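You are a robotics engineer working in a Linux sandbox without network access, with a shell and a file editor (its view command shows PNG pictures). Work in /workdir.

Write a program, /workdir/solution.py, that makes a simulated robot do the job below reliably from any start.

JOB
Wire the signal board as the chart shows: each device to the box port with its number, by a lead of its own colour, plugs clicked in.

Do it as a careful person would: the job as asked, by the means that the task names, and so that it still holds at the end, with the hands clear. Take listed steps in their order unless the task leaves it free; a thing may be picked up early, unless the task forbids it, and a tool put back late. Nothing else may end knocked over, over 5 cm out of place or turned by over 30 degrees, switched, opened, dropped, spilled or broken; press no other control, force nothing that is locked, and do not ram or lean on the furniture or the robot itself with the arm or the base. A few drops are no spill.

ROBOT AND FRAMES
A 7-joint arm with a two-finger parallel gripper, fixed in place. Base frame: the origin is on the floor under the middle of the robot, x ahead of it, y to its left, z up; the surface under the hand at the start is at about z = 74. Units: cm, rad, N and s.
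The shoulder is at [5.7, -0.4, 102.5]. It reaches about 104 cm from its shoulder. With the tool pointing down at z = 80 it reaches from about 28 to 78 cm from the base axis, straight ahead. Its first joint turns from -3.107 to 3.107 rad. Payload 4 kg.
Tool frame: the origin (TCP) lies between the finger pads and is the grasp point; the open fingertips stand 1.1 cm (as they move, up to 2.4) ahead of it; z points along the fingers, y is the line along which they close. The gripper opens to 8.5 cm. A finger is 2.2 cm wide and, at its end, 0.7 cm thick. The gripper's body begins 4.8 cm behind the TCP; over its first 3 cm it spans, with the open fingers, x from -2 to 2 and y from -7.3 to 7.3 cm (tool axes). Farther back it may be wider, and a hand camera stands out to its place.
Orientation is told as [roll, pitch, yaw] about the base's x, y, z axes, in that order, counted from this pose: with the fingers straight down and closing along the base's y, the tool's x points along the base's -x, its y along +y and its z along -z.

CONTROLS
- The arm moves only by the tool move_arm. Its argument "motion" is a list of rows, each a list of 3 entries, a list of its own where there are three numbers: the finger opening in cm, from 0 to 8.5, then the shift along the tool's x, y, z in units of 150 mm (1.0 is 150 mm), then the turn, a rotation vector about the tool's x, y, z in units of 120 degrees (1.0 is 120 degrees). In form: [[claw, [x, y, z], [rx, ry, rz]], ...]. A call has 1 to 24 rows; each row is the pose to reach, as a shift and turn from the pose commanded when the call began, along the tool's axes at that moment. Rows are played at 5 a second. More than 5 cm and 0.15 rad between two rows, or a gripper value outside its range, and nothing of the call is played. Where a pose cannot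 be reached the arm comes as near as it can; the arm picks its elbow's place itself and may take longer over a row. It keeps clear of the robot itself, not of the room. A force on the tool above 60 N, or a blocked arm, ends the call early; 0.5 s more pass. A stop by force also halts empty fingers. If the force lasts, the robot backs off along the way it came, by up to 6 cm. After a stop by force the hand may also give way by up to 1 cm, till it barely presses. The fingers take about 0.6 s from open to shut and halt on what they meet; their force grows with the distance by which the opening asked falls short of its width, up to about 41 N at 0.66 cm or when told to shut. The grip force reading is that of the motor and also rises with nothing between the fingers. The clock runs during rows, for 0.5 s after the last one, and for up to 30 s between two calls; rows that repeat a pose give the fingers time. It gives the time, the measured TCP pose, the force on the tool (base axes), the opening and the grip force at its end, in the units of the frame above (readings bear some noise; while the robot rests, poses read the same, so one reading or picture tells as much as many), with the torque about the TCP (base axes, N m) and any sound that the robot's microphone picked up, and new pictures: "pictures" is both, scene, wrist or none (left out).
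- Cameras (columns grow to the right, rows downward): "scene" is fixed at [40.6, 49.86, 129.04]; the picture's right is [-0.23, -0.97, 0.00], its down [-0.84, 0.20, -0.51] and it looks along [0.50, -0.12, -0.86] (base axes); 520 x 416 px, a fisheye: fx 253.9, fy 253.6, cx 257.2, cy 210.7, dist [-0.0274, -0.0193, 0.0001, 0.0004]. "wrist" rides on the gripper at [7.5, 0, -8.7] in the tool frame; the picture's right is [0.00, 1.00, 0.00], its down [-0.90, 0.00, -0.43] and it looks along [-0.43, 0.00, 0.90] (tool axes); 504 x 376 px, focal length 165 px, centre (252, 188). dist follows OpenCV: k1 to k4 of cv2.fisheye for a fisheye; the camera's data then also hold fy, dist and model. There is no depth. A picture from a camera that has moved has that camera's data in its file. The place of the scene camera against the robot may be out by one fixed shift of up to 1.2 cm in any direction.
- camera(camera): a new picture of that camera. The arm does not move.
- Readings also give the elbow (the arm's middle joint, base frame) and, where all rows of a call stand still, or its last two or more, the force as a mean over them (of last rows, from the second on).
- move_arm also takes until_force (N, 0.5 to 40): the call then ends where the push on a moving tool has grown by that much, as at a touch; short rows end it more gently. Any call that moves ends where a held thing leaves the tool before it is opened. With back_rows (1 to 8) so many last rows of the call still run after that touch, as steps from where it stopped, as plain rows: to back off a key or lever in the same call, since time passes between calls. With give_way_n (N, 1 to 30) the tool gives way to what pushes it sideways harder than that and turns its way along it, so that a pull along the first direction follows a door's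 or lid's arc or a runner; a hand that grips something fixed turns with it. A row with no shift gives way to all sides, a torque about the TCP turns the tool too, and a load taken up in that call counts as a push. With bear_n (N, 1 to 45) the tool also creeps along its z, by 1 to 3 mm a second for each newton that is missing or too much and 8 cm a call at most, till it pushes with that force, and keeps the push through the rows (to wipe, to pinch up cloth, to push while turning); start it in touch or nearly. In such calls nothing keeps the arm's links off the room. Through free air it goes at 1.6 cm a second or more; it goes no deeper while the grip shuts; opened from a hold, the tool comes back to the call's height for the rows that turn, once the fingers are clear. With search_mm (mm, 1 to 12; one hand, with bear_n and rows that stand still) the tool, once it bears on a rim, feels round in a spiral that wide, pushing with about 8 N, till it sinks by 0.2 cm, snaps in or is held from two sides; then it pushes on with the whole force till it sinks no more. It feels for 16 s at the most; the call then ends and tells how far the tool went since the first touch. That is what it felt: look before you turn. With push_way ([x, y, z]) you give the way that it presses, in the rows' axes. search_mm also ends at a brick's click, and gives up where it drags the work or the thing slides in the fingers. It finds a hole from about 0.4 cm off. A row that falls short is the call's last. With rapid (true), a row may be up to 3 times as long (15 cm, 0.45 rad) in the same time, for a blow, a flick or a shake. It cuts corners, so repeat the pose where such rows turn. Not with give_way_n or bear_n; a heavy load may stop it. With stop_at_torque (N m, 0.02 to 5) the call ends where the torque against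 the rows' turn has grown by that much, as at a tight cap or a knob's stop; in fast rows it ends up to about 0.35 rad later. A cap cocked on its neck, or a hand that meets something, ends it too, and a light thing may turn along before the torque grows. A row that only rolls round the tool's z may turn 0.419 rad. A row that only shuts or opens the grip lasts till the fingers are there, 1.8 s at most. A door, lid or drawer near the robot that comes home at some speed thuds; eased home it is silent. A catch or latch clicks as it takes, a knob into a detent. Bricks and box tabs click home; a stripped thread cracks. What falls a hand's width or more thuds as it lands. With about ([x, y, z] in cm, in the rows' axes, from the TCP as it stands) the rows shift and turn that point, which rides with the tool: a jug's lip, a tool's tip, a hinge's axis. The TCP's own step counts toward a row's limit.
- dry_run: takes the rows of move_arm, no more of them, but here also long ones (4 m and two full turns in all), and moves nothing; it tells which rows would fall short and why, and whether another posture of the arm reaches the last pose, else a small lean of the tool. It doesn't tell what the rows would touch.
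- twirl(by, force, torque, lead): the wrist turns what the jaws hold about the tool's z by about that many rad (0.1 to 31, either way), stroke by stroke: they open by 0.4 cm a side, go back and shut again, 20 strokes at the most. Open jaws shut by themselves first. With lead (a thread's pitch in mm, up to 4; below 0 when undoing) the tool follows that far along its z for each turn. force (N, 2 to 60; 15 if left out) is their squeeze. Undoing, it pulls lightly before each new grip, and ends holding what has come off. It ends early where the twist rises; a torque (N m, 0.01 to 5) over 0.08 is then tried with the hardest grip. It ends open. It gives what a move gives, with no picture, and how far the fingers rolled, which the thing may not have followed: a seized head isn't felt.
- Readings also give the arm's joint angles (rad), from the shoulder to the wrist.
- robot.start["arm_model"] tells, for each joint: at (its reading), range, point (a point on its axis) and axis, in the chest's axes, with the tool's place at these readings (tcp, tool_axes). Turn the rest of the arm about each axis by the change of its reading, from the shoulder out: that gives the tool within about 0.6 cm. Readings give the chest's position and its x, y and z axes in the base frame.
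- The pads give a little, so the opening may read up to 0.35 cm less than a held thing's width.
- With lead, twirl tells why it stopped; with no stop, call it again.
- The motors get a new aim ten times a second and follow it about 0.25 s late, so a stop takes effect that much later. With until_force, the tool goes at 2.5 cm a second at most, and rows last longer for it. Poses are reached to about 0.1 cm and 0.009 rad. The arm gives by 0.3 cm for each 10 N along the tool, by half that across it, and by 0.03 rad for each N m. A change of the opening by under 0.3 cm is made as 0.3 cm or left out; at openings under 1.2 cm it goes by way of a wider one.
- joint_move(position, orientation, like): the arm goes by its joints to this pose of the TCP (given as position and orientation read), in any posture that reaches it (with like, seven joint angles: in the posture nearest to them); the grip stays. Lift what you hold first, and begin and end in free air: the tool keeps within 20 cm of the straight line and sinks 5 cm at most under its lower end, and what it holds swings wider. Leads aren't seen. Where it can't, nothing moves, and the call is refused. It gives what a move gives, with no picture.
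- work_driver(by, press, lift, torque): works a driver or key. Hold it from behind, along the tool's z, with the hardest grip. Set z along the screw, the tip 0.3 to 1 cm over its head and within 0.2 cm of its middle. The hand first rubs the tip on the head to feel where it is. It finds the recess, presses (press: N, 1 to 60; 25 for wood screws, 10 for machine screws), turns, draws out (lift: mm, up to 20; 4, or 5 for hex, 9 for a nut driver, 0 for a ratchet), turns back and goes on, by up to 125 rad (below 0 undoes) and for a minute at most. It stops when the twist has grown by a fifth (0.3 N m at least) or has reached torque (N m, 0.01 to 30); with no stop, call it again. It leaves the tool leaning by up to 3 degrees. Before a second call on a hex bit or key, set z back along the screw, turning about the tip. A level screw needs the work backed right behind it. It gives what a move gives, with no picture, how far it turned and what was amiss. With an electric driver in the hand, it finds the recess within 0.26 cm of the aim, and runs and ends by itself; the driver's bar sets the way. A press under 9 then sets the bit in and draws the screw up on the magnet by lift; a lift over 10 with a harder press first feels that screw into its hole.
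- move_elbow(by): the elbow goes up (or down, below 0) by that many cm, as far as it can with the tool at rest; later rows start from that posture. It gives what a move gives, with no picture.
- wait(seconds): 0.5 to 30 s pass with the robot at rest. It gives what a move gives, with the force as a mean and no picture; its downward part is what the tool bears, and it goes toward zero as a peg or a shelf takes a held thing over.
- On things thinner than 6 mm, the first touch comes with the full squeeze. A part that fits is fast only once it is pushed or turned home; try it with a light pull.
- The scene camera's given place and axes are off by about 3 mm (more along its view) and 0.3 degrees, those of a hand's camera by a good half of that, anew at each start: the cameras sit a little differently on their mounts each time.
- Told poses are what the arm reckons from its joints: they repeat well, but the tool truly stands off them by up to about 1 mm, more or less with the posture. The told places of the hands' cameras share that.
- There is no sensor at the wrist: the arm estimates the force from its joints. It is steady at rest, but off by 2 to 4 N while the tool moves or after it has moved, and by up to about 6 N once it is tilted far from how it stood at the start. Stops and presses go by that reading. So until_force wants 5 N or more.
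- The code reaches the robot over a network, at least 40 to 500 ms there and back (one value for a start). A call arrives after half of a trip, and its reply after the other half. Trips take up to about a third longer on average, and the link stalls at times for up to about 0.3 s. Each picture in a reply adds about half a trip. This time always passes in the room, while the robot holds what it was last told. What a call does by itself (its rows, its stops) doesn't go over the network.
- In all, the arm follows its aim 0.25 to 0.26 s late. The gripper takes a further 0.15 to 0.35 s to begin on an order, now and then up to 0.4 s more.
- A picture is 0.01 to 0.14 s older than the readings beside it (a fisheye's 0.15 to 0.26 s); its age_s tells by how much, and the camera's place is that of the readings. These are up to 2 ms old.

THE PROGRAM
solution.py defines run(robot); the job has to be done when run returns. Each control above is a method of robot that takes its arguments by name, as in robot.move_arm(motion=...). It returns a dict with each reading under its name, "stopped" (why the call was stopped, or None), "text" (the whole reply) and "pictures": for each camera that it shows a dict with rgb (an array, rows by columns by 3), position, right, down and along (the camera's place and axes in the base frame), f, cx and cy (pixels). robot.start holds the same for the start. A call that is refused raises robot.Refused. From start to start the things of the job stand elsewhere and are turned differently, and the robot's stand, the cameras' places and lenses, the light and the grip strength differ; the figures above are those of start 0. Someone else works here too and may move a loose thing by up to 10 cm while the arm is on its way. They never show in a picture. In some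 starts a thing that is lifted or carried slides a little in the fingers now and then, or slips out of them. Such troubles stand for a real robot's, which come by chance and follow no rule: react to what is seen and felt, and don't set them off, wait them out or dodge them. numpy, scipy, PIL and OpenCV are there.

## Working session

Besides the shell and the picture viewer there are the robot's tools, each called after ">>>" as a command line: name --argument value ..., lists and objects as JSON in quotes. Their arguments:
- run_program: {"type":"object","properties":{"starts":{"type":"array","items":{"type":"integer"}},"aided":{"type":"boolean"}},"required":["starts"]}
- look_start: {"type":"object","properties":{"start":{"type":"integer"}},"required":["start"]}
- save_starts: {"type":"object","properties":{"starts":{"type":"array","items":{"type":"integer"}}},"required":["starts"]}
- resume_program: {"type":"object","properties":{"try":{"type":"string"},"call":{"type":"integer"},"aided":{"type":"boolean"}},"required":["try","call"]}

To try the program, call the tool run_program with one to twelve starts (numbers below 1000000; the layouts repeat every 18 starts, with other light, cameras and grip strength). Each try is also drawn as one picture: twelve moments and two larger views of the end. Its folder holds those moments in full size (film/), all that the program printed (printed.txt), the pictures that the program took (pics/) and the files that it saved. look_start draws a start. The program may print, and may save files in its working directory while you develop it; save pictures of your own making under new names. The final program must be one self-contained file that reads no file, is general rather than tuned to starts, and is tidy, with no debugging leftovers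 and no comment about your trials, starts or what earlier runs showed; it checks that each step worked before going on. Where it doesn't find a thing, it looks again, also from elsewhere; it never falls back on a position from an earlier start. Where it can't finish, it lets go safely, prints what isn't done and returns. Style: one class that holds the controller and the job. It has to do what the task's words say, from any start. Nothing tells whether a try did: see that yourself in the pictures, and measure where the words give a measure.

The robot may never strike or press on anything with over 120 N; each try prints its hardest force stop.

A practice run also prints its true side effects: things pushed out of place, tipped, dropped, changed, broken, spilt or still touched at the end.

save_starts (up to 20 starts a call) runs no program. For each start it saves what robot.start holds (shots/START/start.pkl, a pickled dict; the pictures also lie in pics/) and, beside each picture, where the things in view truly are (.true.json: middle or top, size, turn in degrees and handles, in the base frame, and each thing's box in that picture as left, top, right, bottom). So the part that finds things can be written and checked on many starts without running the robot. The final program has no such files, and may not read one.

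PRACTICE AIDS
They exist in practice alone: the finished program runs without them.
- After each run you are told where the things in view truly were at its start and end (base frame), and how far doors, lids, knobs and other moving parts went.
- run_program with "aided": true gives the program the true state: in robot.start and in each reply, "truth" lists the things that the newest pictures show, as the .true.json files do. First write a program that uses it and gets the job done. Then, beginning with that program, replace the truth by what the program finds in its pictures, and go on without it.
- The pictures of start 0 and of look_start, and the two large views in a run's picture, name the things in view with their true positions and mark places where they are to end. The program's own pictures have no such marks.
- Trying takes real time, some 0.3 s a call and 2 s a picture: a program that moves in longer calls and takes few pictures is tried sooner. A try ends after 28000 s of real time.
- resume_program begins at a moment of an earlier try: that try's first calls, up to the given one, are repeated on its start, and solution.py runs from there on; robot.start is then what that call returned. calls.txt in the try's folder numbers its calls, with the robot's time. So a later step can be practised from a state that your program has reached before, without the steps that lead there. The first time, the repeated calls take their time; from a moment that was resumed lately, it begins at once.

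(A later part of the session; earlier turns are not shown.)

```bash
cd /workdir; cat src/70_insert* ; cat t_h3.py; cat d_j.py; cat d_a.py
```

```text
    # -------------------------------------------------------------- plugging

    def upright_poses(self, point, bearings, held=None):
        """Tool poses that hold the plug pin down with its tip at the point, the hand standing off along the bearings."""
        held = held or self.held or USUAL_HOLD
        lean = -np.arctan2(held.way[0], held.way[2])
        axes = attitude(np.column_stack([bearings + np.pi * (lean > 0), 0 * bearings + lean, 0 * bearings]))
        return point - axes @ (held.centre + TIP * held.way), axes

    def rate_bearings(self, socket, held=None):
        """The bearings from which the hand might plug into a socket, and their costs."""
        bearings = np.radians(np.arange(-175, 180, 5))
        positions, axes = self.upright_poses(self.socket_point(socket) - PIN_LENGTH * UP, bearings, held)
        cost = sum(self.pose_cost(positions - back * axes[:, :, 2], axes, READY - 0.5, shyness=0.7) for back in (0, 6))
        finished_side = self.sweep * bearings > 0
        cost += np.abs(np.abs(bearings) - np.pi / 2) + (4.0 * ~finished_side if socket[0] == "device" else 1.2 * finished_side)
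        cost += sum(3 * ramp(np.abs(wrap(bearings - bearing)), 0.6, 0.2) for at, bearing in self.bad_bearings if at == socket)
        return bearings, cost + 3 * ramp(np.abs(bearings), 1.4, 0.7)

    def plan_insertion(self, socket, side=0):
        """The bearing from which the hand best reaches a socket, if need be from the given side."""
        bearings, cost = self.rate_bearings(socket)
        best = int(np.argmin(cost + 7 * (side * bearings < 0)))
        self.trace("insertion", socket, np.degrees(bearings[best]), cost[best])
        if not np.isfinite(cost[best]):
            raise Trouble("the socket cannot be reached")
        return bearings[best]

    def styles_for(self, socket, styles, discount):
        """These ways to pinch a plug, each made dearer by the trouble of reaching the socket in it."""
        extra = []
        for angle in np.radians([lean for lean, _, _ in styles]):
            held = Record(centre=USUAL_HOLD.centre * [np.sign(angle), 1, 1],
                          way=np.array([np.sign(angle) * np.cos(angle), 0, abs(np.sin(angle))]))
            extra.append(min(self.rate_bearings(socket, held)[1].min(), 20))
        return [(lean, flip, wish + more - min(extra) - discount) for (lean, flip, wish), more in zip(styles, extra)]

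    def hover(self, socket, bearing, height):
        positions, axes = self.upright_poses(self.socket_point(socket) + height * UP, np.array([bearing]))
        return self.station(positions[0], axes[0])

    def lane(self):
        return (self.edge + PLATE_SPAN[0]) / 2

    def spot_hanging_end(self, expected):
        """Where the held lead's other plug hangs, at the height expected; None if it does not show."""
        shot = self.shoot()
        u, v = grid(np.arange(-9, 9.1, 0.25), np.arange(-4, 4.1, 0.25))
        centres = expected + np.column_stack([u, v, 0 * u]) @ self.board.axes.T
        circle = level(np.arange(12) * np.pi / 6)
        pixels = self.project(shot, centres[:, None, None] + np.array([0.45 * circle, 1.7 * circle]))
        inside, around = sample(self.tint(shot, self.held.colour) * shot.free, pixels).mean(-1).T
        score = inside - 1.5 * around - 0.025 * np.hypot(u, v)
        for plug in self.loose:
            score[length(pixels.mean((1, 2)) - self.project(shot, plug.centre)) < 7] -= 0.3
        self.trace("HANGS", score.max(), np.array([u[np.argmax(score)], v[np.argmax(score)]]), self.to_board(expected))
        return centres[np.argmax(score)] if score.max() > 0.45 else None

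    def carry_lead(self, socket, bearing, bend, inwards):
        """Hoists a lead by its held plug, stands its free end in front of the board and goes to the device.

        The free end is stood this much nearer to the board than usual; gives that point.
        """
        goal = self.hover(socket, bearing, 2.0)
        side = -np.sign(bearing)
        offsets = np.arange(-4.0, 14.0)
        u = self.lane() + 1.2 + inwards
        spots = np.column_stack([0 * offsets + u, self.slot_v(socket[1]) + side * offsets, 0 * offsets - BOARD_HEIGHT])
        spot = spots[np.argmin(np.abs(offsets - 8) + 20 * ramp(self.room_at(self.from_board(spots)), 5.0, 0.0)), :2]
        along = heading_of(-side * self.board.axes[:, 1])
        slant = goal[4] + np.radians(42)
        inner = PLATE_SPAN[0] - 3

        def over(u, v, height, heading, lean):
            """The station from which the free end hangs over this spot."""
            offset = 7.5 * level(heading) - 2.0 * bend * level(heading - np.pi / 2)
            return np.array([*(self.from_board([u, v, height]) + offset), heading, lean, 0.0])

        def hoist(here):
            chains, extra = [], []
            u0, v0, _ = self.to_board(here[:3] - 7.5 * level(here[3]))
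            beside = u0 > inner and abs(v0) > PLATE_SPAN[2]
            start = np.array([max(u0, inner), np.sign(v0) * max(abs(v0), 30) if beside else v0])
            gate = np.array([inner, np.sign(v0) * 28]) if beside else spot
            for pull, swing, ease in zip(*grid([0.0, 0.3, 0.6, 1.0], [0.0, 0.5], [0.0, 0.35, 0.7])):
                hoisted = over(*(start + pull * (gate - start)), 30, here[3] + swing * (along - here[3]), slant)
                chain = [(here + hoisted) / 2 + [0, 0, 2, 0, 0, 0], hoisted]
                if beside:
                    chain.append(over(*gate, 30, (hoisted[3] + along) / 2, slant))
                chain.append(over(*spot, 29, along, slant))
                chains.append([here] + [self.eased(station, ease) for station in chain]
                              + [self.eased(over(*spot, 26.5, along, slant - 0.28), ease / 2)])
                extra.append(20 * pull + 10 * swing + 15 * ease)
            return chains, np.array(extra)

        def land(here):
            touching = here - [0, 0, 4, 0, 0.05, 0]
            stood = [over(*spot, height, along, goal[4] * share) for height, share in ((11, 1.0), (13, 0.7), (15, 0.3))]
            return [[here, touching, low, goal + [0, 0, 2.5, 0, 0, 0], goal] for low in stood], np.array([0, 10, 20])

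        if not self.take_route(hoist):
            raise Trouble("there is no way to the front of the board")
        self.note(self.robot.wait(seconds=3))
        expected = self.from_board([*spot, 26.5 - HANGING_LENGTH])
        seen = self.spot_hanging_end(expected)
        error = 0 if seen is None else (seen - expected) @ self.board.axes[:, 0]
        if abs(error) > 0.8:
            self.glide(self.aim[0] - np.clip(error, -6, 6) * self.board.axes[:, 0], step=0.45, rest=4)
        self.trace("hanging")
        if not self.take_route(land, step=1.5):
            raise Trouble("there is no way to the device")
        return self.from_board([*spot, -BOARD_HEIGHT])

    def carry_free_end(self, anchor, socket, bearing):
        """Takes the second plug over the first one to its socket."""
        goal = self.hover(socket, bearing, 2.0)
        base = self.socket_point(anchor)
        raising = np.sign(self.held.way[0])

        def plan(here):
            chains, extra = [], []
            for top, slant in zip(*grid([18.0, 15.0, 12.0], [0.7, 1.0, 0.4])):
                up = np.array([*here[:2], base[2] + 10, here[3], (here[4] + goal[4] + raising * slant) / 2, here[5] / 2])
                up[:2] += 0.2 * (base - here[:3])[:2]
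                over = np.array([*(base + self.board.axes @ [-3, 0, top]), goal[3], goal[4] + raising * slant, 0])
                above = np.array([*goal[:2], base[2] + top - 3, goal[3], goal[4] + raising * 0.35, 0])
                above[:2] += (2 * level(bearing) + 0.2 * (base - goal[:3]))[:2]
                chains.append([here, up, over, above, goal + [0, 0, 3, 0, 0, 0], goal])
                extra.append(3 * (18 - top) + 5 * abs(slant - 0.7))
            return chains, np.array(extra)

        if not self.take_route(plan, rest=2):
            raise Trouble("there is no way to the socket")

    def tip_height(self, socket):
        tip = self.position + self.axes @ (self.held.centre + TIP * self.held.way)
        return tip[2] - self.socket_point(socket)[2]

    def peck(self, socket, position, axes, clear, force):
        """Lowers the pin at one spot till it bears with this force; gives how high its tip then is over the board."""
        over = position + clear * UP
        lifted = np.append(self.aim[0][:2], over[2])
        self.play(self.line(lifted, axes, 1.0) + self.line(over, axes, 1.0, (lifted, axes)))
        self.glide(position + (clear - 0.7 - 0.1 * force) * UP, step=0.12, until_force=force)
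        return self.tip_height(socket)

    def feel_top(self, socket, position, axes, force):
        """The height at which the pin's tip meets the top beside the socket, where no cable lies."""
        surface = self.peck(socket, position - 1.4 * self.board.axes[:, 0], axes, 0.7, force)
        if surface > 0.25:
            surface = min(surface, self.peck(socket, position + 1.15 * self.board.axes[:, 0], axes, surface + 0.4, force))
        return surface

    def find_hole(self, socket, position, axes, surface, count, force):
        """Feels for the socket with the pin at so many spots round a pose; gives the pose that fits, or None."""
        across = axes[:, 1]
        out = np.cross(across, UP)
        spots = np.column_stack(grid(np.arange(-4, 5), np.arange(-2, 3))).astype(float)
        spots[:, 0] += spots[:, 1] % 2 / 2
        spots *= [0.25, 0.21]
        for a, b in spots[np.argsort(np.hypot(spots[:, 0], 1.7 * spots[:, 1]), kind="stable")][:count]:
            shift = a * out + b * across
            height = self.peck(socket, position + shift, axes, surface + 0.05 * force, force)
            self.trace("peck", float(round(height - surface, 2)))
            if height < surface - 0.12 - 0.01 * force:
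                self.trace("PECKS", socket, round(surface, 2), "@", np.array([a, b]), force)
                return position + shift
        self.trace("pecks", surface, "@", force)
        return None

    def straighten(self, socket, offset, surface):
        """Turns the hand about the pin in the socket, as a plug that was found this far off sits askew in the fingers."""
        if length(offset) > 0.2:
            position, axes = self.aim
            pivot = self.socket_point(socket) + (surface - 0.3) * UP
            tilt = turn(np.cross(UP, -0.5 * offset) / TIP)
            self.glide(pivot + tilt @ (position - pivot), tilt @ axes, step=0.3)

    def sweep_aside(self, position, axes, entry):
        """Lifts the plug and slides it low across the socket from the entry's side, to push cables out of its way."""
        start = position + self.board.axes @ entry
        if not np.isfinite(self.pose_cost(start[None], axes[None], READY - 0.5)[0]):
            return False
        lifted = np.append(self.position[:2], position[2] + 4)
        self.play(self.line(lifted, axes, 1.0) + self.line(start + 4 * UP, axes, 1.0, (lifted, axes)))
        self.glide(start + 0.25 * UP, step=0.4, until_force=7)
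        self.glide(position + 0.45 * (position - start) + 0.25 * UP, step=0.4, until_force=8)
        return True

    def push_home(self, socket, surface, pushes):
        """Pushes the plug in, rocking it in widening circles, as it jams unless it stands straight."""
        position, axes = self.aim
        straight = position + axes @ self.held.centre
        drift = np.zeros(3)
        for radius, force in pushes:
            sink = np.clip(0.07 * (force + self.idle - self.reply["ft_force"][2]), 0.05, 0.7)
            position = position - np.clip(0.6 * drift, -0.1, 0.1) - sink * UP
            circle = [(position + radius * level(a), axes) for a in np.linspace(0, 2.25 * np.pi, 10 * (radius > 0))]
            self.play(self.line(position, axes, 0.25) + circle + [(position, axes)])
            drift = (self.position + self.axes @ self.held.centre - straight) * [1, 1, 0]
            self.trace("push", "%.2f/%.0f" % (self.tip_height(socket) - surface, self.reply["ft_force"][2] - self.idle))
            if self.clicked or self.tip_height(socket) < surface - PIN_LENGTH - 0.7:
                break
        self.trace("PUSH", self.clicked, "@", (self.position + self.axes @ self.held.centre - self.socket_point(socket))[:2], (straight - self.socket_point(socket))[:2])
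        self.glide(self.position + 0.05 * UP, axes, step=0.5)
        return self.clicked

    def insert(self, socket, bearing):
        """Plugs the held plug into a socket, lets go and backs away."""
        self.check_hold()
        self.idle = self.reply["ft_force"][2]
        self.clicked = False
        positions, axes = self.upright_poses(self.socket_point(socket), np.array([bearing]))
        position, axes = positions[0], axes[0]
        hole, surface = position, 0.0
        for entry, count, force in PROBES:
            if entry and not self.sweep_aside(hole + min(surface, 0.2) * UP, axes, np.multiply(entry, [1, self.sweep, 1])):
                continue
            surface = self.feel_top(socket, hole, axes, force)
            if surface < -0.3 - 0.025 * force:
                raise Trouble("the plug has turned in the fingers")
            found = self.find_hole(socket, hole, axes, surface, count, force)
            if found is not None:
                hole = found
                self.straighten(socket, hole - position, surface)
                if self.push_home(socket, surface, PUSHES):
                    break
            self.check_hold()
        else:
            self.bad_bearings.append((socket, bearing))
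            raise Trouble("the plug did not click in")
        self.seated.add(socket)
        self.leave(socket, bearing)

    def leave(self, socket, bearing):
        """Lets go of a seated plug; where its lead catches on the hand, notes both of its plugs as strained."""
        self.grip(READY - 0.5)
        self.held = None
        if not self.back_away(socket, bearing):
            wire, = (wire for wire in self.wires if socket in (wire.device, wire.port))
            self.strained.update({end: wire for end in self.seated_of(wire)})
        self.opening = READY

    def back_away(self, socket, bearing):
        """Draws the open fingers off a seated plug and out of reach of the leads; False if one pulled at the hand.

        A lead with both ends in may have looped round the hand, mostly from below,
        so the hand first rises at a port, and tries other ways out where it feels a pull.
        """
        position, axes = self.aim
        back, out = -axes[:, 2], level(bearing)
        side = axes[:, 1] * np.sign(axes[:, 1] @ self.board.axes[:, 0]) * (1 if socket[0] == "port" else -1)
        clear = position + 3.2 * back + 0.3 * out
        steps = [9 * UP, 5 * UP, 6.5 * side, 6 * UP - 4 * side, 3 * side + 2 * UP]
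        steps.insert(3 if socket[0] == "port" else 0, 0 * UP)
        legs = np.array([7 * back + 3 * out + 3 * UP, 8 * back + 2 * UP, 3 * back + 7 * UP, 5 * back])
        free = True
        self.glide(clear, axes, step=1.5)
        for start in clear + np.array(steps):
            goals = start + np.vstack([np.zeros(3), legs])
            possible = np.isfinite(self.pose_cost(goals, np.array([axes] * len(goals)), READY, margin=0.3))
            if not (possible[0] and possible[1:].any()):
                continue
            if self.feel_way(start, axes):
                if self.feel_way(start + legs[np.argmax(possible[1:])], axes):
                    return free
                self.glide(start, axes, step=1.5)
            self.trace("SNAG", start - clear, self.position - start)
            free = False
            self.glide(clear, axes, step=1.5)
        self.glide(clear + 3 * back + 5 * UP, step=0.5)
        return free

    def feel_way(self, position, axes):
        """Moves slowly towards a pose; False if something held the hand back."""
        return self.glide(position, axes, step=0.5, until_force=7.5) or not self.reply["stopped"]

    def pinch_seated(self, socket, wire, side):
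        """Pinches a plug in its socket, in a grasp fit for plugging; gives the bearing of the hand."""
        self.seated.remove(socket)
        try:
            bearing, tip = self.plan_insertion(socket, side), self.socket_point(socket) - PIN_LENGTH * UP
            positions, axes = self.upright_poses(tip, np.array([bearing]))
            self.bad_bearings.append((socket, bearing))
            self.pinch(Record(colour=wire.colour, centre=tip + TIP * UP, way=-UP),
                       Record(position=positions[0], axes=axes[0], opening=READY, width=2 * PLUG_RADIUS,
                              on_table=False, tolerance=0.55, for_plugging=True))
            self.bad_bearings.pop()
        finally:
            self.seated.add(socket)
        return bearing

    def unplug(self, socket, wire):
        """Takes a plug out of its socket again."""
        self.pinch_seated(socket, wire, -wire.bend)
        self.glide(self.aim[0] + 3 * UP, step=1.0)
        if self.popped or self.still_holds():
            self.seated.remove(socket)
        self.popped = False
        self.check_hold()

    def press_again(self, socket, wire):
        """Pushes home a plug that may have been drawn part of the way out."""
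        self.trace("PRESS", socket)
        bearing = self.pinch_seated(socket, wire, 0)
        self.idle, self.clicked = self.reply["ft_force"][2], False
        self.push_home(socket, 0.0, PUSHES[:5])
        self.leave(socket, bearing)

import sys,re,pickle,os
from off import *
if not os.path.exists('/tmp/hang.pkl'):
    data=[]
    for d in sorted(glob.glob('runs/050_*')+glob.glob('runs/060_*')):
        j,shots,_=load(d[5:]); colour=None
        for l in open(d+'/log.txt'):
            a=re.search(r"insertion \('device', (\d)\)",l)
            if a: colour={'Y':'yellow','B':'blue','R':'red'}['YBYBRBYBY'[int(a[1])]]
            a=re.search(r"HANGS (\S+) \[(.*?)\] \[(.*?)\] #(\d+)",l)
            if a:
                s=shots[int(a[4])]; s.truth=None
                data.append((d[5:8]+d[14:]+'#'+a[4],j,s,colour,np.array([float(x) for x in a[3].split()]),np.array([float(x) for x in a[2].split()]),float(a[1])))
    pickle.dump(data,open('/tmp/hang.pkl','wb'))
data=pickle.load(open('/tmp/hang.pkl','rb'))
def spot(self,shot,colour,expected):
    eye=self.eye(shot)[0]
    u, v = grid(*[np.arange(-11, 11.1, 0.25)]*2)
    centres = expected + np.column_stack([u, v, 0 * u]) @ self.board.axes.T
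    circle = level(np.arange(18) * np.pi / 9)
    pixels = self.project(shot, centres[:, None, None] + np.array([0.45 * circle, 1.7 * circle]))
    inside, around = np.moveaxis(sample(self.tint(shot, colour) * shot.free, pixels),1,0)
    hand=1-sample(shot.free,pixels[:,1])
    beyond = np.min([np.roll(np.maximum(around,hand), k, 1)[:, :12].max(1) for k in range(18)], 0)
    behind = centres + (centres - eye) * 0.3
    score = inside.mean(1) - 0.8 * around.mean(1) - 0.4 * beyond - 0.02 * np.hypot(u, v) - 0.35*self.hidden(behind,eye)
    k=np.argmax(score); return score[k],np.array([u[k],v[k]])
ims=[]
for tag,j,s,colour,e,old,sc in data:
    n,new=spot(j,s,colour,j.from_board(e))
    if length(new-old)>1.0 or n<0.5:
        im=bright(s)
        for p,c in ((e,(0,255,0)),(e+[*old,0],(0,255,255)),(e+[*new,0],(255,0,255))): cv2.circle(im,tuple(int(x) for x in j.project(s,j.from_board(p))),9,c,1)
        im=im[50:230,160:345].copy(); cv2.putText(im,'%s %s%.2f'%(tag[1:],colour[0],n),(2,12),0,0.42,(255,0,255),1); ims.append(im)
print(len(data),len(ims)); save('s',ims[:42],7,1.1)
CASES = {44: ("060_start44/ck_w1", ("port", 1), [-0.03, 0, 2.02], [-0.91, 0, 0.4]),
}
CASE = 44
CK, SOCK, CENTRE, WAY = CASES[CASE]
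class Dev(DevBase):
    def true_plug(self):
        r = self.scene(); c = self.position + self.axes @ self.held.centre
        P = [t for t in r["truth"] if "plug" in t["name"] and length(np.array(t["centre"]) - c) < 2]
        return " ".join("%s yaw%.0f tilt%s" % (np.array(t["centre"]) - self.socket_point(SOCK), t["yaw"], t.get("tilt")) for t in P)
    def st(self, tag, true=True):
        self.log(tag, "tip %.2f" % self.tip_height(SOCK), np.array(self.reply["ft_force"]), np.array(self.reply["wrist_torque"]), self.clicked, self.true_plug() if true else "")
    def press(self, force):
        position, axes = self.aim
        sink = np.clip(0.06 * (force + self.idle - self.reply["ft_force"][2]), -0.3, 0.7)
        self.play(self.line(position - sink * UP, axes, 0.25) + [(position - sink * UP, axes)])
    def about(self, pose, pivot, T):
        return (pivot + T @ (pose[0] - pivot), T @ pose[1])
def run(robot):
    j = Dev(robot, "/workdir/runs/%s.pkl" % CK)
    try:
        j.held = Record(colour="blue", centre=np.array(CENTRE), way=unit(WAY), width=1.6)
        j.opening = 0.0; j.aim = (j.position, j.axes); j.idle = 0.0; j.clicked = False
        hole, axes = j.aim; hole = hole - j.tip_height(SOCK) * UP
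        for d in (None, 180, 45, -45, 135, 0, -135, -90):
            if d is not None:
                entry = j.board.axes @ (3.4 * level(np.radians(d)) * [1, j.sweep, 0])
                if not np.isfinite(j.pose_cost((hole + entry)[None], axes[None], READY - 0.5)[0]): entry *= 0.6
                if not np.isfinite(j.pose_cost((hole + entry)[None], axes[None], READY - 0.5)[0]): j.log("skip", d); continue
                j.glide(hole + 7 * UP, axes, step=1.2); j.glide(hole + entry + 7 * UP, step=1.2)
                j.glide(hole + entry + 1.5 * UP, step=1.2)
                a = j.glide(hole + entry + 0.15 * UP, step=0.3, until_force=7)
                b = j.glide(hole + 0.15 * UP, step=0.3, rest=1, until_force=8)
                j.log("entry", d, a, b, j.position - hole)
                j.glide(hole - 0.4 * UP, axes, step=0.15)
            j.clicked = False; out = []
            for f in (9, 17, 19, 20):
                j.press(f); out.append("%.2f/%.0f" % (j.tip_height(SOCK), j.reply["ft_force"][2]))
                if j.clicked: break
            j.log("  ", d, j.clicked, *out)
    except Exception:
        j.log(traceback.format_exc()[-900:])
class Dev(DevBase):
    LIMIT = 3600
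    def trace(self, *a):
        if a[0] == "FREE END" and self.robot.last.get("truth") is not None:
            a = a + ("|", self.lead_text(self.socket_point(self.wire.device) + 2.1 * UP, self.wire.device), "bend", self.wire.bend)
        super().trace(*a)
    def check_sockets(self, known):
        super().check_sockets(known); self.trace("looked")
    def work(self):
        self.log("survey", self.board.origin, len(self.loose)); super().work()
    def attempt(self, step, *a):
        import io, contextlib
        with contextlib.redirect_stdout(io.StringIO()): return super().attempt(step, *a)
    def advance(self, wire):
        self.wire = wire
        if wire.steps == 1:
            wire.steps = 0; self.checkpoint("w%d" % [w is wire for w in self.wires].index(True)); wire.steps = 1
        if wire.steps > 12 or self.reply["time"] > self.LIMIT: raise SystemExit
        super().advance(wire)
def run(robot):
    j = Dev(robot)
    try:
        j.run(); j.log("END", len(j.seated))
    except SystemExit: j.log("STOPPED")
    except Exception:
        j.log(traceback.format_exc()[-900:])
    j.dump()
```

```bash
cd /workdir; cat src/80_job* src/99_tail*
```

```text
    # ------------------------------------------------------------------- job

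    def trace(self, *words):
        pass

    def survey(self):
        """Finds the board, the chart and the leads, and calibrates the hand's camera on the way."""
        self.take_ready_posture()
        self.grip(READY)
        for x, y in ((58, 6), (58, -20), (58, 30), (45, 0), (72, 0)):
            shot = self.look(np.array([x, y, self.table + BOARD_HEIGHT]), 44, 0, 0.25)
            if shot:
                self.read_white(shot)
                self.board = self.spot_board(shot)
            if self.board:
                break
        else:
            raise Trouble("the board was not found")
        self.chart = Record(origin=self.board.origin, axes=self.board.axes, low=(20, -60, -9), high=(60, 60, 28))
        overview = shot
        for aside in (0, 15, -15):
            shot = self.look(self.from_board([26, aside, 0]), 48, 0, 0.7)
            if shot and self.find_chart(shot):
                break
        views = [self.look(self.from_board([3, v, 0]), distance, heading, lean) for v, distance, heading, lean in
                 ((4, 20, 1.5, 0.35), (0, 21, 0, 0.1), (0, 20, 0, 0.65), (-4, 20, -1.5, 0.35))]
        height = self.feel_height()
        scans = [self.look(self.from_board([u, v, -BOARD_HEIGHT]), 30, 0, 0.1) for u, v in
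                 ((-4, -28), (18, -28), (18, 30), (-4, 30))]
        views, scans = [s for s in views if s], [s for s in scans if s]
        if not self.calibrate(views + scans, height):
            raise Trouble("the board could not be measured")
        self.find_edge(overview)
        self.wires = self.read_wiring(views)
        if not self.wires:
            raise Trouble("the labels could not be read")
        self.sweep = 1 if self.to_board(self.arm.point[0])[1] < 0 else -1
        self.wires.sort(key=lambda wire: self.sweep * wire.port[1])
        u, v = np.meshgrid(np.arange(self.edge - 3, 40, 0.4), np.arange(-60, 60, 0.4), indexing="ij")
        self.ground = self.from_board(np.stack([u, v, 0 * u + 0.3 - BOARD_HEIGHT], -1))
        self.clutter = np.zeros(u.shape, bool)
        for shot in scans:
            self.take_stock(shot)

    def scan(self, point, distance=28):
        shot = self.look(point, distance, heading_of(point), 0.15, strict=0.5)
        return self.take_stock(shot) if shot else []

    def scan_table(self):
        for u, v in ((-4, -28), (18, -30), (18, 30), (-4, 30), (-12, 0), (30, 36), (30, -36), (4, 48), (4, -48), (17, 0)):
            self.scan(self.from_board([u, v, -BOARD_HEIGHT]), 30)

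    def best_of(self, plugs, rate, styles):
        """The plug with the least sum of its rating and its grasp's cost, and that grasp, if it has one."""
        plugs = sorted((plug for plug in plugs if np.isfinite(rate(plug))), key=rate)
        best = (np.inf, plugs[0] if plugs else None, None)
        for plug in plugs:
            grasp = rate(plug) < best[0] and self.any_grasp(plug, styles)
            if grasp and rate(plug) + grasp.cost < best[0]:
                best = (rate(plug) + grasp.cost, plug, grasp)
        return best[1:]

    def search(self, wire, points, rate):
        """Looks round each point in turn for a plug in any attitude; gives the first and its grasp, if it has one."""
        for point, lean in points:
            plugs = self.inspect(wire.colour, point, self.board.axes[:, 1], 8.0, heading_of(self.board.axes[:, 0]), 5.0, lean)
            plugs = [plug for plug in plugs if np.isfinite(rate(plug))]
            if plugs and self.seated_of(wire):
                plugs = [min(plugs, key=rate)]
            if plugs:
                return self.best_of(plugs, rate, wire.styles)
        return None, None

    def surroundings(self, point):
        """Points on the table that cover the area round this one, nearest first, each with a lean to look at it."""
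        u, v, _ = self.to_board(point)
        places = [(np.clip(u + a, self.lane(), 18), v + b, 1 - BOARD_HEIGHT) for a in (0, -11, 11) for b in (0, -11, 11)]
        places = sorted(set(places), key=lambda place: np.hypot(place[0] - u, place[1] - v))
        return [(point, 0.2) for point in self.from_board(places)]

    @staticmethod
    def is_known(plug, others):
        return any(length(plug.centre - other.centre) < 1.2 and plug.way @ other.way > 0.9 for other in others)

    def find_lead(self, wire, bend):
        """A plug of a loose lead of the wire's colour, and a grasp for it if it could be measured and has one.

        Leads in front of the board go first, then those on the side where it is finished, while few arch in the way.
        """
        free_ends = [other.end for other in self.wires if other.colour == wire.colour and len(self.seated_of(other)) == 1]

        def rate(plug):
            u, v, _ = self.to_board(plug.centre)
            if any(length(plug.centre - end) < 2.5 for end in free_ends):
                return np.inf
            in_lane = u < PLATE_SPAN[0] and abs(v) < PLATE_SPAN[2] + 3
            return u / 3 - 9 * (1.3 if in_lane else self.sweep * np.sign(v)) - 2.5 * bend * self.bend_of(plug)

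        while self.stale:
            self.scan(self.stale.pop())
        if wire.end is not None:
            point, wire.end = wire.end, None
            plug, grasp = self.search(wire, self.surroundings(point),
                                      lambda p: np.inf if self.is_known(p, wire.others) else length(p.centre - point) / 2)
            if plug:
                wire.bend = self.bend_of(plug) or wire.bend * (length(plug.centre - point) < 2.5)
                return plug, grasp
        scanned = False
        for _ in range(5):
            plug, grasp = self.best_of([p for p in self.loose if p.colour == wire.colour], rate, wire.styles)
            if plug and (grasp is None or self.missed(plug) >= 2):
                return plug, None
            if plug:
                self.trace("chosen", plug.colour, self.to_board(plug.centre), np.degrees(heading_of(plug.way)), grasp.for_plugging, self.bend_of(plug))
                rough, heading = plug, heading_of(plug.centre)
                heading += 0.5 * wrap(heading_of(rough.way) - heading) * grasp.for_plugging
                plugs = self.inspect(wire.colour, rough.centre, unit(np.cross(UP, rough.way)), 2.0, heading, 3.5)
                plug, grasp = self.best_of(plugs, lambda p: 3 * length(p.centre - rough.centre), wire.styles)
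                if plug is None:
                    self.misses.append(rough.centre)
                    self.forget(rough)
                    self.scan(rough.centre)
            elif scanned:
                places = [(u, v, 1 - BOARD_HEIGHT) for u in (self.lane() + 2, 2, 13) for v in (-22, -11, 0, 11, 22)]
                plug, grasp = self.search(wire, [(point, 0.2) for point in self.from_board(places)], rate)
            else:
                self.scan_table()
                scanned = True
            if plug:
                wire.bend = self.bend_of(plug)
                return plug, grasp
        wire.steps += 3
        raise Trouble("no %s lead could be found" % wire.colour)

    def hangs_over_edge(self, point):
        """Whether a lead was last seen crossing the table's front edge near this point."""
        local = self.to_board(self.ground)
        strip = (np.abs(local[..., 0] - self.edge - 0.3) < 0.5) & (np.abs(local[..., 1] - self.to_board(point)[1]) < 10)
        return self.clutter[strip].sum() >= 3

    def find_free_end(self, wire, anchor):
        """The measured second plug of a lead that has one end in the anchor socket, and a grasp for it."""
        base = self.socket_point(anchor)

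        def rate(plug):
            lying = plug.centre[2] < self.table + PLUG_RADIUS + 0.1
            if self.is_known(plug, wire.others) or length(plug.centre - base) > 28 or (lying and self.bend_of(plug)):
                return np.inf
            return length(plug.centre - wire.end) / 4 + 3 * lying + 2 * ramp(plug.way @ unit(base - plug.centre), 0, 0.7)

        places = [place for place in self.surroundings(wire.end) if length(place[0] - base) < 24]
        places.insert(1, (self.from_board([PLATE_SPAN[0] - 0.6, self.to_board(wire.end)[1], 2.5 - BOARD_HEIGHT]), 0.7))
        plug, grasp = self.search(wire, places, rate)
        if grasp:
            return plug, grasp
        wire.inwards = np.clip(wire.inwards + (2.7 if self.hangs_over_edge(wire.end) else -1.5), -2.0, 3.5)
        return None, None

    def take_lead(self, wire):
        """Takes a loose lead by one plug; False if it first had to be laid within reach."""
        plug, grasp = self.find_lead(wire, -np.sign(self.plan_insertion(wire.device)))
        wire.end = plug.centre
        wire.others = [p for p in self.loose if p.colour == wire.colour and length(p.centre - plug.centre) > 5.5]
        if grasp is None or self.missed(plug) >= 2 or (wire.moves < 3 and grasp.cost > 10) or (wire.moves == 0 and plug.score < 0.8):
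            wire.moves += 1
            place = self.draw_aside(plug)
            if place is not None:
                wire.end = place
                return False
        if grasp is None:
            self.forget(plug)
            wire.end = None
            raise Trouble("the plug cannot be got at")
        self.take(plug, grasp)
        self.stale.append(plug.centre - 4 * plug.way)
        self.loose = [p for p in self.loose if p.colour != plug.colour or length(p.centre - plug.centre) > 5.5]
        if not grasp.for_plugging:
            wire.end, wire.moves = self.lay_within_reach(wire.styles, wire.bend), wire.moves + 1
            return False
        self.clutter &= segment_distance(self.ground, plug.centre + 2 * plug.way, plug.centre - 17 * plug.way) > 6
        return True

    def plug_first_end(self, wire):
        bearing = self.plan_insertion(wire.device, -wire.bend)
        wire.end = self.carry_lead(wire.device, bearing, wire.bend, wire.inwards)
        wire.moves, wire.places = 0, []
        self.insert(wire.device, bearing)

    def seated_of(self, wire):
        return [socket for socket in (wire.device, wire.port) if socket in self.seated]

    def advance(self, wire):
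        """Takes the next step that a wire needs."""
        if self.held is not None:
            self.let_go()
        if not self.seated_of(wire):
            wire.styles = self.styles_for(wire.device, STEEP, wire.moves)
            if self.take_lead(wire):
                self.plug_first_end(wire)
            return
        anchor, = self.seated_of(wire)
        socket = wire.port if anchor == wire.device else wire.device
        wire.styles = self.styles_for(socket, SHALLOW, 2 * wire.moves)
        plug, grasp = self.find_free_end(wire, anchor) if wire.moves < 4 else (None, None)
        self.trace("FREE END", self.to_board(wire.end)[:2], plug and (self.to_board(plug.centre) + [0, 0, 4], np.degrees([heading_of(plug.way), np.arcsin(plug.way[2])]), grasp.for_plugging))
        if plug is None:
            self.forgive(wire.end)
            self.unplug(anchor, wire)
            self.plug_first_end(wire)
            return
        wire.end, wire.moves = plug.centre, wire.moves + 1
        self.take(plug, grasp)
        if grasp.for_plugging:
            bearing = self.plan_insertion(socket)
            self.carry_free_end(anchor, socket, bearing)
            self.insert(socket, bearing)
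        else:
            wire.end = self.stand_free_end(wire)

    def let_go(self):
        """Lowers the held plug onto what is under it and opens the fingers; gives its place."""
        tip = self.position + self.axes @ (self.held.centre + TIP * self.held.way)
        self.glide(self.position - max(tip[2] - self.table - PLUG_RADIUS, 0) * UP, step=0.4, until_force=7)
        place = self.position + self.axes @ self.held.centre
        self.withdraw()
        return place

    def recover(self, wire):
        """Gets the hand free after a step that failed, laying down what it holds."""
        if self.held is not None:
            place = self.position + self.axes @ self.held.centre
            if not self.seated_of(wire):
                way = np.linspace(wire.end, place, 1 + int(length(place - wire.end) / 20 + 0.7))
                self.stale += [np.append(point[:2], self.table) for point in way]
            wire.end = place
            self.grip(0.0)
            if self.still_holds():
                self.glide(self.aim[0] + 4 * UP, step=1.0)
                try:
                    wire.end = self.stand_free_end(wire) if self.seated_of(wire) else self.lay_within_reach(STEEP, wire.bend)
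                except Trouble:
                    wire.end = self.let_go()
                return
        self.withdraw()
        if self.awkwardness(self.joints) > 2.5:
            self.take_ready_posture()

    def is_empty(self, shot, socket):
        """Whether a picture from nearly above shows the socket's colourless hole, and not just yellow blurred with blue."""
        point, circle = self.socket_point(socket), level(np.arange(12) * np.pi / 6)
        sight = self.eye(shot)[0] - point
        pixels = self.project(shot, point + np.multiply.outer([0.15, 1.0, 0.55], circle))
        if length(sight[:2]) > 0.45 * sight[2] or sample(shot.free, pixels).min() < 0.9:
            return False
        hole, ring, _ = np.ptp(sample(shot.rgb / self.white, pixels), axis=-1)
        light = np.percentile(shot.rgb.max(-1)[shot.free > 0], 80)
        blurred = min(sample(self.tint(shot, colour), pixels[2]).max() for colour in ("yellow", "blue")) > 0.25
        return not blurred and hole.mean() < max(0.48 * np.percentile(ring, 30), 0.07 * light)

    def check_sockets(self, known):
        """Looks whether a plug has been pulled out; the known loose plugs are not that one.

        If one was heard, it looks twice and one picture is proof; else it takes two.
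        """
        heard, self.popped, count, sightings = self.popped, False, len(self.seated), []
        places = [self.socket_local(socket)[1] for socket in self.seated] or [0.0]
        for u, margin, way in ((6.5, 2, self.sweep), (9.0, -2, -self.sweep)):
            for v in np.linspace(min(places) - margin, max(places) + margin, 2 + int(np.ptp(places) / 8))[::way]:
                shot = self.look(self.from_board([u, v, 0]), 29, heading_of(self.board.axes[:, 0]), 0.1)
                sightings += [socket for socket in self.seated if shot and self.is_empty(shot, socket)]
            for wire in self.wires:
                for socket in self.seated_of(wire):
                    if sightings.count(socket) >= (1 if heard else 2):
                        self.trace("EMPTY", socket)
                        self.seated.remove(socket)
                        wire.end, wire.moves = self.socket_point(socket), 0
                        wire.others = [plug for plug in known if plug.colour == wire.colour]
            if len(self.seated) < count or not (heard or sightings):
                break

    def next_wire(self, last):
        """The wire to work on: the last one while it is under way, else the first that is not done."""
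        waiting = [wire for wire in self.wires if len(self.seated_of(wire)) < 2 and wire.steps < 14]
        if any(wire is last for wire in waiting) and self.seated_of(last):
            return last
        return min(waiting, key=lambda wire: wire.steps // 8, default=None)

    def work(self):
        """Takes step after step till every wire is done and seen to be so, or has used up its steps."""
        wire, unchecked = self.next_wire(None), False
        while wire:
            known = list(self.loose)
            wire.steps += 1
            if not self.attempt(self.advance, wire):
                self.attempt(self.recover, wire)
            unchecked |= self.next_wire(wire) is None
            for _ in range(8):
                if self.strained and not self.popped:
                    socket, its_wire = self.strained.popitem()
                    if socket in self.seated and not self.attempt(self.press_again, socket, its_wire):
                        self.attempt(self.withdraw)
                elif self.popped or unchecked:
                    unchecked = not self.attempt(self.check_sockets, known)
            wire = self.next_wire(wire)

    def attempt(self, step, *arguments):
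        """Whether a step went through; if not, it says why."""
        try:
            step(*arguments)
        except Trouble as trouble:
            print("Trouble:", trouble)
            self.trace("TROUBLE", trouble)
            return False
        return True

    def run(self):
        try:
            self.survey()
            self.work()
        except Trouble as trouble:
            print("Stopped:", trouble)
        try:
            if self.held is not None:
                self.let_go()
            self.glide(self.raised(self.here(), 32, 0, 0)[:3])
        except Trouble as trouble:
            print("The hand could not be taken clear:", trouble)
        undone = [wire.port[1] + 1 for wire in self.wires if len(self.seated_of(wire)) < 2]
        if not self.wires:
            print("Not done: no device is wired.")
        elif undone:
            print("Not done: the leads to ports", ", ".join(map(str, sorted(undone))))
        else:
            print("Every device is wired to its port.")


def run(robot):
    SignalBoardJob(robot).run()
```

```bash
cd /workdir; cat src/60_grasp*
```

```text
    # -------------------------------------------------------------- grasping

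    @staticmethod
    def grasp_poses(centres, ways, leans, flips, skews, rolls, bites):
        """Tool poses that pinch a plug's barrel with a corner of the pads.

        The fingers lean towards the camera's side, which is that of the plug's tip
        or, flipped, of its tail; they may be skewed and rolled against the plug,
        and they reach past its axis by the bite.
        """
        pitch = np.arcsin(np.clip(ways[..., 2], -1, 1)) * (1 - 2 * flips)
        heading = heading_of(ways) + np.pi * flips + skews
        axes = (attitude(np.stack([heading, pitch, rolls], -1)) @ DOWN_AXES
                @ attitude(np.stack([0 * leans, leans, 0 * leans], -1)))
        slope = np.maximum(np.abs(np.sin(leans)), 1e-6)
        inward = np.minimum(bites / slope / 2, FINGER_HALF_WIDTH)
        spot = np.stack([np.sign(leans) * (inward - FINGER_HALF_WIDTH), 0 * leans,
                         FINGER_END - (bites - inward * slope) / np.cos(leans)], -1)
        return centres - (axes @ spot[..., None])[..., 0], axes

    def pose_cost(self, positions, axes, opening, margin=0.0, floor=0.1, shyness=2.5):
        """Cost of hand poses by reach and clearance; inf where one is not possible."""
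        points, radii = self.hand_at(positions, axes, opening, with_plug=False)
        gap = self.fixture_gap(points) - radii - margin
        low = points[..., 2] - radii - self.table - 1.5 * margin
        cost = np.full(len(positions), np.inf)
        free = (gap[:, :PADS].min(1) > 0.1) & (gap[:, PADS:].min(1) > 0.4) & (low.min(1) > floor)
        if free.any():
            joints, awkward = self.postures(positions[free], axes[free])
            cost[free] = (awkward + np.where(self.arm_gap(joints) > 1, 0, np.inf) + ramp(gap[free].min(1), 1.2, 0)
                          + shyness * self.tangle(points[free], radii).max(1))
        return cost

    @staticmethod
    def way_back(axes, way):
        """The direction in which fingers with these axes leave a plug without sweeping along it."""
        fingers = axes[..., 2]
        return unit(0.8 * unit((fingers @ way)[..., None] * way - fingers) - fingers + 0.5 * UP)

    def plan_grasp(self, plug, styles, by_pin=False):
        """The best grasp of a plug in one of these styles; all but the rough ones are fit for plugging."""
        raised = plug.centre[2] > self.table + PLUG_RADIUS + 0.2
        for_plugging = styles is not ROUGH
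        places, openings = [0, 1.3], (READY, READY - 0.6)
        if for_plugging:
            places = [GRIP_PLACE, GRIP_PLACE + 0.4]
            skews, rolls, bites = ([0, -10, 10], range(-180, 180, 15), [BITE, 0.9]) if raised else ([0, -8, 8], [0], [BITE])
        elif by_pin:
            places, openings, skews, rolls, bites = [2.8, 3.05, 3.35], (1.3,), [0], [0], [BITE]
        elif raised:
            skews, rolls, bites = [0], range(-180, 180, 20), [0.4, 0.9]
        else:
            skews, rolls, bites = [0, -12, 12, -24, 24, -34, 34], [0, -9, 9], [BITE, 0.35]
        style, places, skews, rolls, bites = grid(range(len(styles)), places, np.radians(skews), np.radians(rolls), bites)
        leans, flips, wish = np.array(styles)[style].T
        wish = (wish + (places - places[0]) / np.ptp(places) + (8 if for_plugging else 4) * np.abs(skews)
                + 2.5 * np.abs(rolls) * length(plug.way[:2]) + 2 * (bites.max() - bites) + 2 * by_pin)
        positions, axes = self.grasp_poses(plug.centre + np.outer(places, plug.way), plug.way, np.radians(leans),
                                           flips, skews, rolls, bites)
        cost = np.array([wish + openings[0] - opening + self.pose_cost(positions, axes, opening)
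                         + self.crowding(plug, positions, axes, opening + 2.0 * np.abs(skews), by_pin) for opening in openings])
        starts = positions + 5 * self.way_back(axes, plug.way)
        hopeful = cost.min(0) < min(cost.min() + 5, 20)
        cost[:, ~hopeful] = np.inf
        if hopeful.any():
            cost[:, hopeful] += self.pose_cost(starts[hopeful], axes[hopeful], READY, shyness=1.0)
        narrow, best = np.unravel_index(np.argmin(cost), cost.shape)
        if not np.isfinite(cost[narrow, best]):
            return None
        return Record(position=positions[best], axes=axes[best], cost=cost[narrow, best], for_plugging=for_plugging,
                      on_table=for_plugging and not raised, tolerance=0.42 if raised else 0.3,
                      opening=openings[narrow] + 2.0 * abs(skews[best]), width=2 * (PIN[0][1] if by_pin else PLUG_RADIUS))

    def missed(self, plug):
        """How often a plug at this place could not be measured or taken."""
        return sum(length(plug.centre - point) < 2.2 for point in self.misses)

    def forgive(self, place):
        """Drops the misses at a place whose plug has been moved."""
        self.misses = [point for point in self.misses if length(point - place) > 3]

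    def any_grasp(self, plug, styles):
        """A grasp fit for plugging, unless a rough one, by the barrel or the pin, is much better or has yet to be tried."""
        missed, best = self.missed(plug), None
        for number, (kind, by_pin, extra) in enumerate(((styles, False, 0.0), (ROUGH, False, 4.0), (ROUGH, True, 4.0))):
            extra += 10 * (missed > 0 and number != missed % 3)
            grasp = self.plan_grasp(plug, kind, by_pin) if best is None or best.cost > extra + 1 else None
            if grasp and (best is None or grasp.cost + extra < best.cost):
                best = grasp
                best.cost += extra
        if best:
            best.cost += 1.5 * missed
        return best

    def bend_of(self, plug):
        """1 where the lead's other plug lies to the right of this one, -1 to the left, 0 if unknown."""
        right = np.cross(plug.way, UP)
        mates = [other.centre - plug.centre for other in self.loose if other.colour == plug.colour
                 and 1.5 < length(other.centre - plug.centre) < 7 and other.way @ plug.way > 0.6]
        return np.sign(min(mates, key=lambda m: abs(m @ plug.way) + abs(length(m) - 3.4)) @ right) if mates else 0

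    @staticmethod
    def plug_gap(points, plug):
        """About how far points are from a plug and the start of its cable."""
        along = (points - plug.centre) @ plug.way
        aside = length(points - plug.centre - along[..., None] * plug.way)
        return np.min([np.maximum(aside - max(near[1], far[1]), np.maximum(near[0] - along, along - far[0]))
                       for near, far in (CABLE, BOOT, BARREL, NUT, PIN)], 0)

    def crowding(self, plug, positions, axes, openings, by_pin):
        """Grows where the fingertips would come down on leads, or on plugs next to this one."""
        balls = self.hand_balls(0.0)[:PADS]
        spread = balls[:, :3] + np.sign(balls[:, 1:2]) * openings[:, None, None] * [0, 0.5, 0]
        points, radii = positions[:, None] + spread @ np.swapaxes(axes, -1, -2), balls[:, 3]
        low = ramp(points[..., 2] - radii - self.table, 1.5, 0.3) * (radii > 0)
        cost = 8 * (low * (self.room_at(points) < 0.15)).sum(1) / np.maximum(low.sum(1), 4)
        for other in [p for p in self.loose if 1.3 < length((p.centre - plug.centre)[:2]) < 8] + [plug] * by_pin:
            cost += 14 * ramp((self.plug_gap(points, other) - radii).min(1), 0.12, -0.35)
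        return cost

    def inspect(self, colour, point, side, reach, heading, base, lean=0.2):
        """The plugs of this colour within reach of a point, measured from two places."""
        shots = self.look_from([point - base * side, point + base * side], 16 + 0.5 * reach, heading, lean, 0.6)
        if shots is None:
            return []
        self.take_stock(shots[1])
        plugs = self.measure(shots, colour, point, reach)
        for plug in plugs:
            self.forget(plug)
        self.loose += plugs
        self.trace("measured", plugs)
        return plugs

    def forget(self, plug):
        self.loose = [other for other in self.loose if length((other.centre - plug.centre)[:2]) > 1.5]

    def feel_table(self):
        """Lowers the fingertips till they are just clear of the table, and gives its height."""
        position, axes = self.aim
        self.glide(position - 0.6 * UP, step=0.08, until_force=5.5)
        points, radii = self.hand_at(self.position, self.axes, self.opening)
        height = (points[:, 2] - radii).min()
        if height > self.table + 0.25:
            self.trace("MET table", height - self.table, self.reply["ft_force"], self.reply["stopped"])
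            raise Trouble("the fingers met something beside the plug")
        self.glide(np.append(position[:2], self.position[2] + 0.08), axes)
        return height

    def pinch(self, plug, grasp):
        """Closes the fingers on a measured plug, if they get near enough to the planned pose."""
        if self.popped:
            raise Trouble("a plug was heard to come out")
        self.opening = grasp.opening
        back = self.way_back(grasp.axes, plug.way)
        if not self.travel(grasp.position + 5 * back, grasp.axes):
            raise Trouble("the plug is out of reach")
        self.glide(grasp.position + 1.2 * back, step=1.2)
        self.glide(grasp.position, step=0.3, rest=1, until_force=9)
        if length(self.position - grasp.position) > grasp.tolerance:
            self.trace("MET", self.position - grasp.position, back, np.array(self.reply["ft_force"]), self.reply["stopped"], "call", self.robot.n)
            raise Trouble("the fingers met something beside the plug")
        if grasp.on_table:
            plug.centre[2] += self.feel_table() - self.table
        self.trace("closing")
        width = self.grip(0.0)
        way = self.axes.T @ plug.way
        centre = self.axes.T @ (plug.centre - self.position)
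        self.trace("grip", width, self.reply["grip_force"], centre, way, getattr(grasp, "cost", 0.0), np.degrees(angles_of(self.axes)))
        if abs(width - grasp.width) > (0.16 if grasp.for_plugging else 0.12 + 0.22 * grasp.width):
            raise Trouble("the fingers did not close on the plug alone")
        self.held = Record(colour=plug.colour, centre=centre * [1, 0, 1], way=unit(way * [1, 0, 1]), width=grasp.width)

    def take(self, plug, grasp):
        """Pinches a loose plug and lifts it a little."""
        self.misses.append(plug.centre.copy())
        self.pinch(plug, grasp)
        self.forgive(plug.centre)
        self.forget(plug)
        self.glide(grasp.position + 3 * UP, step=1.0)
        self.check_hold()

    def plan_cable_grasp(self, plug):
        """A stretch of cable behind a plug, with room for the fingers on both sides, and a grasp for it."""
        side, behind = level(heading_of(plug.way) + np.pi / 2), plug.centre - 6 * plug.way
        shots = self.look_from([behind - 3.5 * side, behind + 3.5 * side], 17, heading_of(behind), 0.1, 0.6)
        if shots is None:
            return None, None
        self.take_stock(shots[1])
        back, across, heights, skews = grid(np.arange(4, 13, 0.75), np.arange(-4, 4.01, 0.125), [0.3, 0.8, 1.3],
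                                            np.radians(np.arange(-48, 49, 12)))
        centres = plug.centre + np.outer(back, np.cross(UP, side)) + np.outer(across, side)
        centres[:, 2] = self.table + heights
        ways = level(heading_of(plug.way) + skews)

        def tints(colours, offsets):
            spots = np.column_stack(grid([-1.1, 0, 1.1], offsets)) @ np.stack([ways, np.cross(UP, ways)], 1)
            pixels = [self.project(shot, centres[:, None] + spots) for shot in shots]
            return np.array([sample(sum(self.tint(shot, colour) for colour in colours) * shot.free, where).mean(1)
                             for shot, where in zip(shots, pixels)])

        score = (tints([plug.colour], [-0.15, 0.15]).min(0) - 3 * tints(COLOURS, [-1.4, -0.7, 0.7, 1.4]).max(0)
                 - 0.02 * back - 0.03 * np.abs(across) - ramp(self.to_board(centres)[:, 0] - self.edge, 2.5, 1.0))
        kept, style = grid(np.argsort(-score)[:40], range(len(ROUGH)))
        leans, flips, wish = np.array(ROUGH)[style].T
        positions, axes = self.grasp_poses(centres[kept], ways[kept], np.radians(leans), flips, 0 * leans, 0 * leans,
                                           heights[kept] - 0.12)
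        cost = (np.where(score[kept] > 0.2, -10 * score[kept], np.inf) + 3 * wish
                + sum(self.pose_cost(positions + rise * UP, axes, 1.3) for rise in (0, 5)))
        best = int(np.argmin(cost))
        self.trace("cable", score[kept[best]], back[kept[best]], across[kept[best]], heights[kept[best]], cost[best])
        if not np.isfinite(cost[best]):
            return None, None
        return (Record(colour=plug.colour, centre=centres[kept[best]], way=ways[kept[best]]),
                Record(position=positions[best], axes=axes[best], opening=1.3, width=CABLE_PINCHED,
                       on_table=True, tolerance=0.3, for_plugging=False))

    def draw_aside(self, plug):
        """Draws a plug that is hard to get at into the open by its cable; gives its new place, or None if it can't."""
        cable, grasp = self.plan_cable_grasp(plug)
        if cable is None:
            return None
        self.take(cable, grasp)
        shifts = 5.5 * level(np.radians(np.arange(0, 360, 20)))
        places = plug.centre + shifts
        room = np.min([self.room_at(places), self.fixture_gap(places), self.to_board(places)[:, 0] - self.edge - 3], 0)
        cost = self.pose_cost(grasp.position + shifts + UP, np.array([grasp.axes] * len(shifts)), READY) - 2 * room
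        shift = shifts[np.argmin(cost)] * np.isfinite(cost.min())
        self.glide(grasp.position + shift + 2 * UP, step=1.0)
        self.glide(grasp.position + shift + 0.5 * UP, step=0.3, until_force=7)
        self.withdraw()
        self.forgive(plug.centre)
        self.trace("drawn", shift)
        return plug.centre + shift

    def still_holds(self):
        return abs(self.reply["grip_width"] - self.held.width) < 0.12 + 0.27 * self.held.width

    def check_hold(self):
        if not self.still_holds():
            raise Trouble("the plug slipped out of the fingers")

    def withdraw(self):
        """Opens the fingers and draws them back a little."""
        self.grip(max(self.opening, READY))
        self.held = None
        self.glide(self.aim[0] + 2 * UP - 3 * self.axes[:, 2], step=1.5)

    def lift_across(self, position, axes):
        """Takes a loose lead to a pose; where the board is in between, so high that the other plug passes over it."""
        track = np.linspace(self.position, position, 20) * [1, 1, 0] + (self.table + 1) * UP
        if self.fixture_gap(track[2:-2]).min() > 0.5:
            return self.travel(position, axes)

        def plan(here):
            goal = self.station(position, axes)
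            heights, uprights, eases = grid([39.0, 34.0], [0.0, 1.0], [0.0, 0.4, 0.8])
            chains = [[here, *(self.eased(self.raised(end, height, 0, upright), ease) for end in (here, goal)), goal]
                      for height, upright, ease in zip(heights, uprights, eases)]
            return chains, 2 * (39 - heights)

        self.trace("across")
        return self.take_route(plan)

    def set_down(self, centres, ways, cost, styles, bring, bend=0):
        """Brings the held plug to the best of these poses from which it can be taken in the best style, and lets go.

        It is brought in from the side of its mate, so that the two are drawn apart.
        """
        cost = cost + sum(3 * (length(centres - point) < 4) for point in self.misses)
        order = np.argsort(cost)[:500]
        centres, ways, zero = centres[order], ways[order], np.zeros(len(order))
        lean, flip, _ = min(styles, key=lambda style: style[2])
        positions, axes = self.grasp_poses(centres, ways, zero + np.radians(lean), zero + flip, zero, zero, zero + BITE)
        cost = cost[order] + self.pose_cost(positions, axes, READY) + self.pose_cost(positions + 5 * UP, axes, READY)
        kept, tips = grid(np.argsort(cost)[:120], [0.0, 0.45, -0.45])
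        centres, ways = centres[kept], ways[kept]
        side = np.sign(self.held.way[0])
        lean = np.pi / 2 - np.arctan2(abs(self.held.way[0]), self.held.way[2]) + np.arcsin(ways[:, 2]) - tips
        axes = attitude(np.column_stack([heading_of(ways) + np.pi * (side < 0), side * lean, 0 * lean]))
        positions = centres - axes @ self.held.centre + np.outer(0.15 + 1.8 * np.abs(tips), UP)
        starts = positions + 3.5 * UP + 6 * bend * unit(np.cross(ways, UP))
        cost = (cost[kept] + 3 * np.abs(tips) + self.pose_cost(positions, axes, READY, floor=-1.0)
                + self.pose_cost(starts, axes, READY))
        for best in np.argsort(cost)[:4]:
            if np.isfinite(cost[best]) and bring(starts[best], axes[best]):
                self.glide(positions[best] + 1.5 * UP, step=1.0)
                self.glide(positions[best], step=0.3, until_force=7)
                self.withdraw()
                self.trace("set down", self.to_board(centres[best]), np.degrees(heading_of(ways[best])), tips[best], cost[best])
                return centres[best]
        raise Trouble("there is no place to lay the plug")

    def lay_within_reach(self, styles, bend):
        """Lays a loose lead's plug on a free spot where it can be taken for plugging; gives that spot."""
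        start, way = self.position + self.axes @ self.held.centre, self.axes @ self.held.way
        now = heading_of(way) if abs(way[2]) < 0.9 else angles_of(self.axes)[0]
        u, v, heading = grid(np.arange(self.edge + 6, 24, 3.0), np.arange(-48, 49, 3.0), np.radians(np.arange(-100, 101, 20)))
        centres, ways = self.from_board(np.column_stack([u, v, 0 * u + PLUG_RADIUS - BOARD_HEIGHT])), level(heading)
        mates = centres + 4 * bend * np.cross(ways, UP)
        room = np.min([np.minimum(self.room_at(spots), self.fixture_gap(spots))
                       for spots in [centres + s * ways for s in (-4, -1, 2, 4)] + [mates]], 0)
        wrist = centres - 27 * ways - self.arm.point[0]
        cost = (length(centres - start) / 10 + 0.7 * np.abs(wrap(heading - now)) + 6 * ramp(room, 4.0, 1.5)
                + 8 * ramp(length(wrist[:, :2]), 62, 72) + 3 * ramp(length(centres[:, :2]), 62, 76)
                + sum(4 * ramp(self.to_board(spots)[:, 0], self.edge + 11, self.edge - 3) ** 2 * 3
                      for spots in (centres, mates - 14 * ways, mates + 2 * ways)))
        return self.set_down(centres, ways, np.where(room > 1.5, cost, np.inf), styles, self.lift_across, bend)

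    def stand_free_end(self, wire):
        """Stands a lead's second plug on its tip, along the board's front and at a new place; gives that place.

        It keeps its angle to the line from the first plug, so that it does not spring back.
        """
        anchor, = self.seated_of(wire)
        base, start = self.socket_point(anchor), self.position + self.axes @ self.held.centre
        twist = np.clip(wrap(heading_of(self.axes @ self.held.way) - heading_of(start - base)), -0.8, 0.8)
        u, aside, skew = grid(self.lane() + np.array([1.5, 0, -1.5]), np.arange(-12, 13, 2.0), [-0.25, 0, 0.25])
        tips = self.from_board(np.column_stack([u, self.slot_v(anchor[1]) + aside, 0 * u + 0.4 - BOARD_HEIGHT]))
        ways = unit(level(heading_of(tips - base) + twist + skew) - 0.37 * UP)
        cost = (np.abs(length(tips - base) - 14) / 3 + length(tips - start) / 15 + 2 * np.abs(skew)
                + 3 * ramp(np.abs(ways @ self.board.axes[:, 0]), 0.5, 0.95)
                + 6 * ramp(self.room_at(tips - 1.5 * ways), 4.0, 1.0)
                + sum(3 * ramp(length(tips - TIP * ways - place), 6, 2) for place in wire.places))
        wire.places.append(self.set_down(tips - TIP * ways, ways, cost, wire.styles, self.travel))
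        return wire.places[-1]
```

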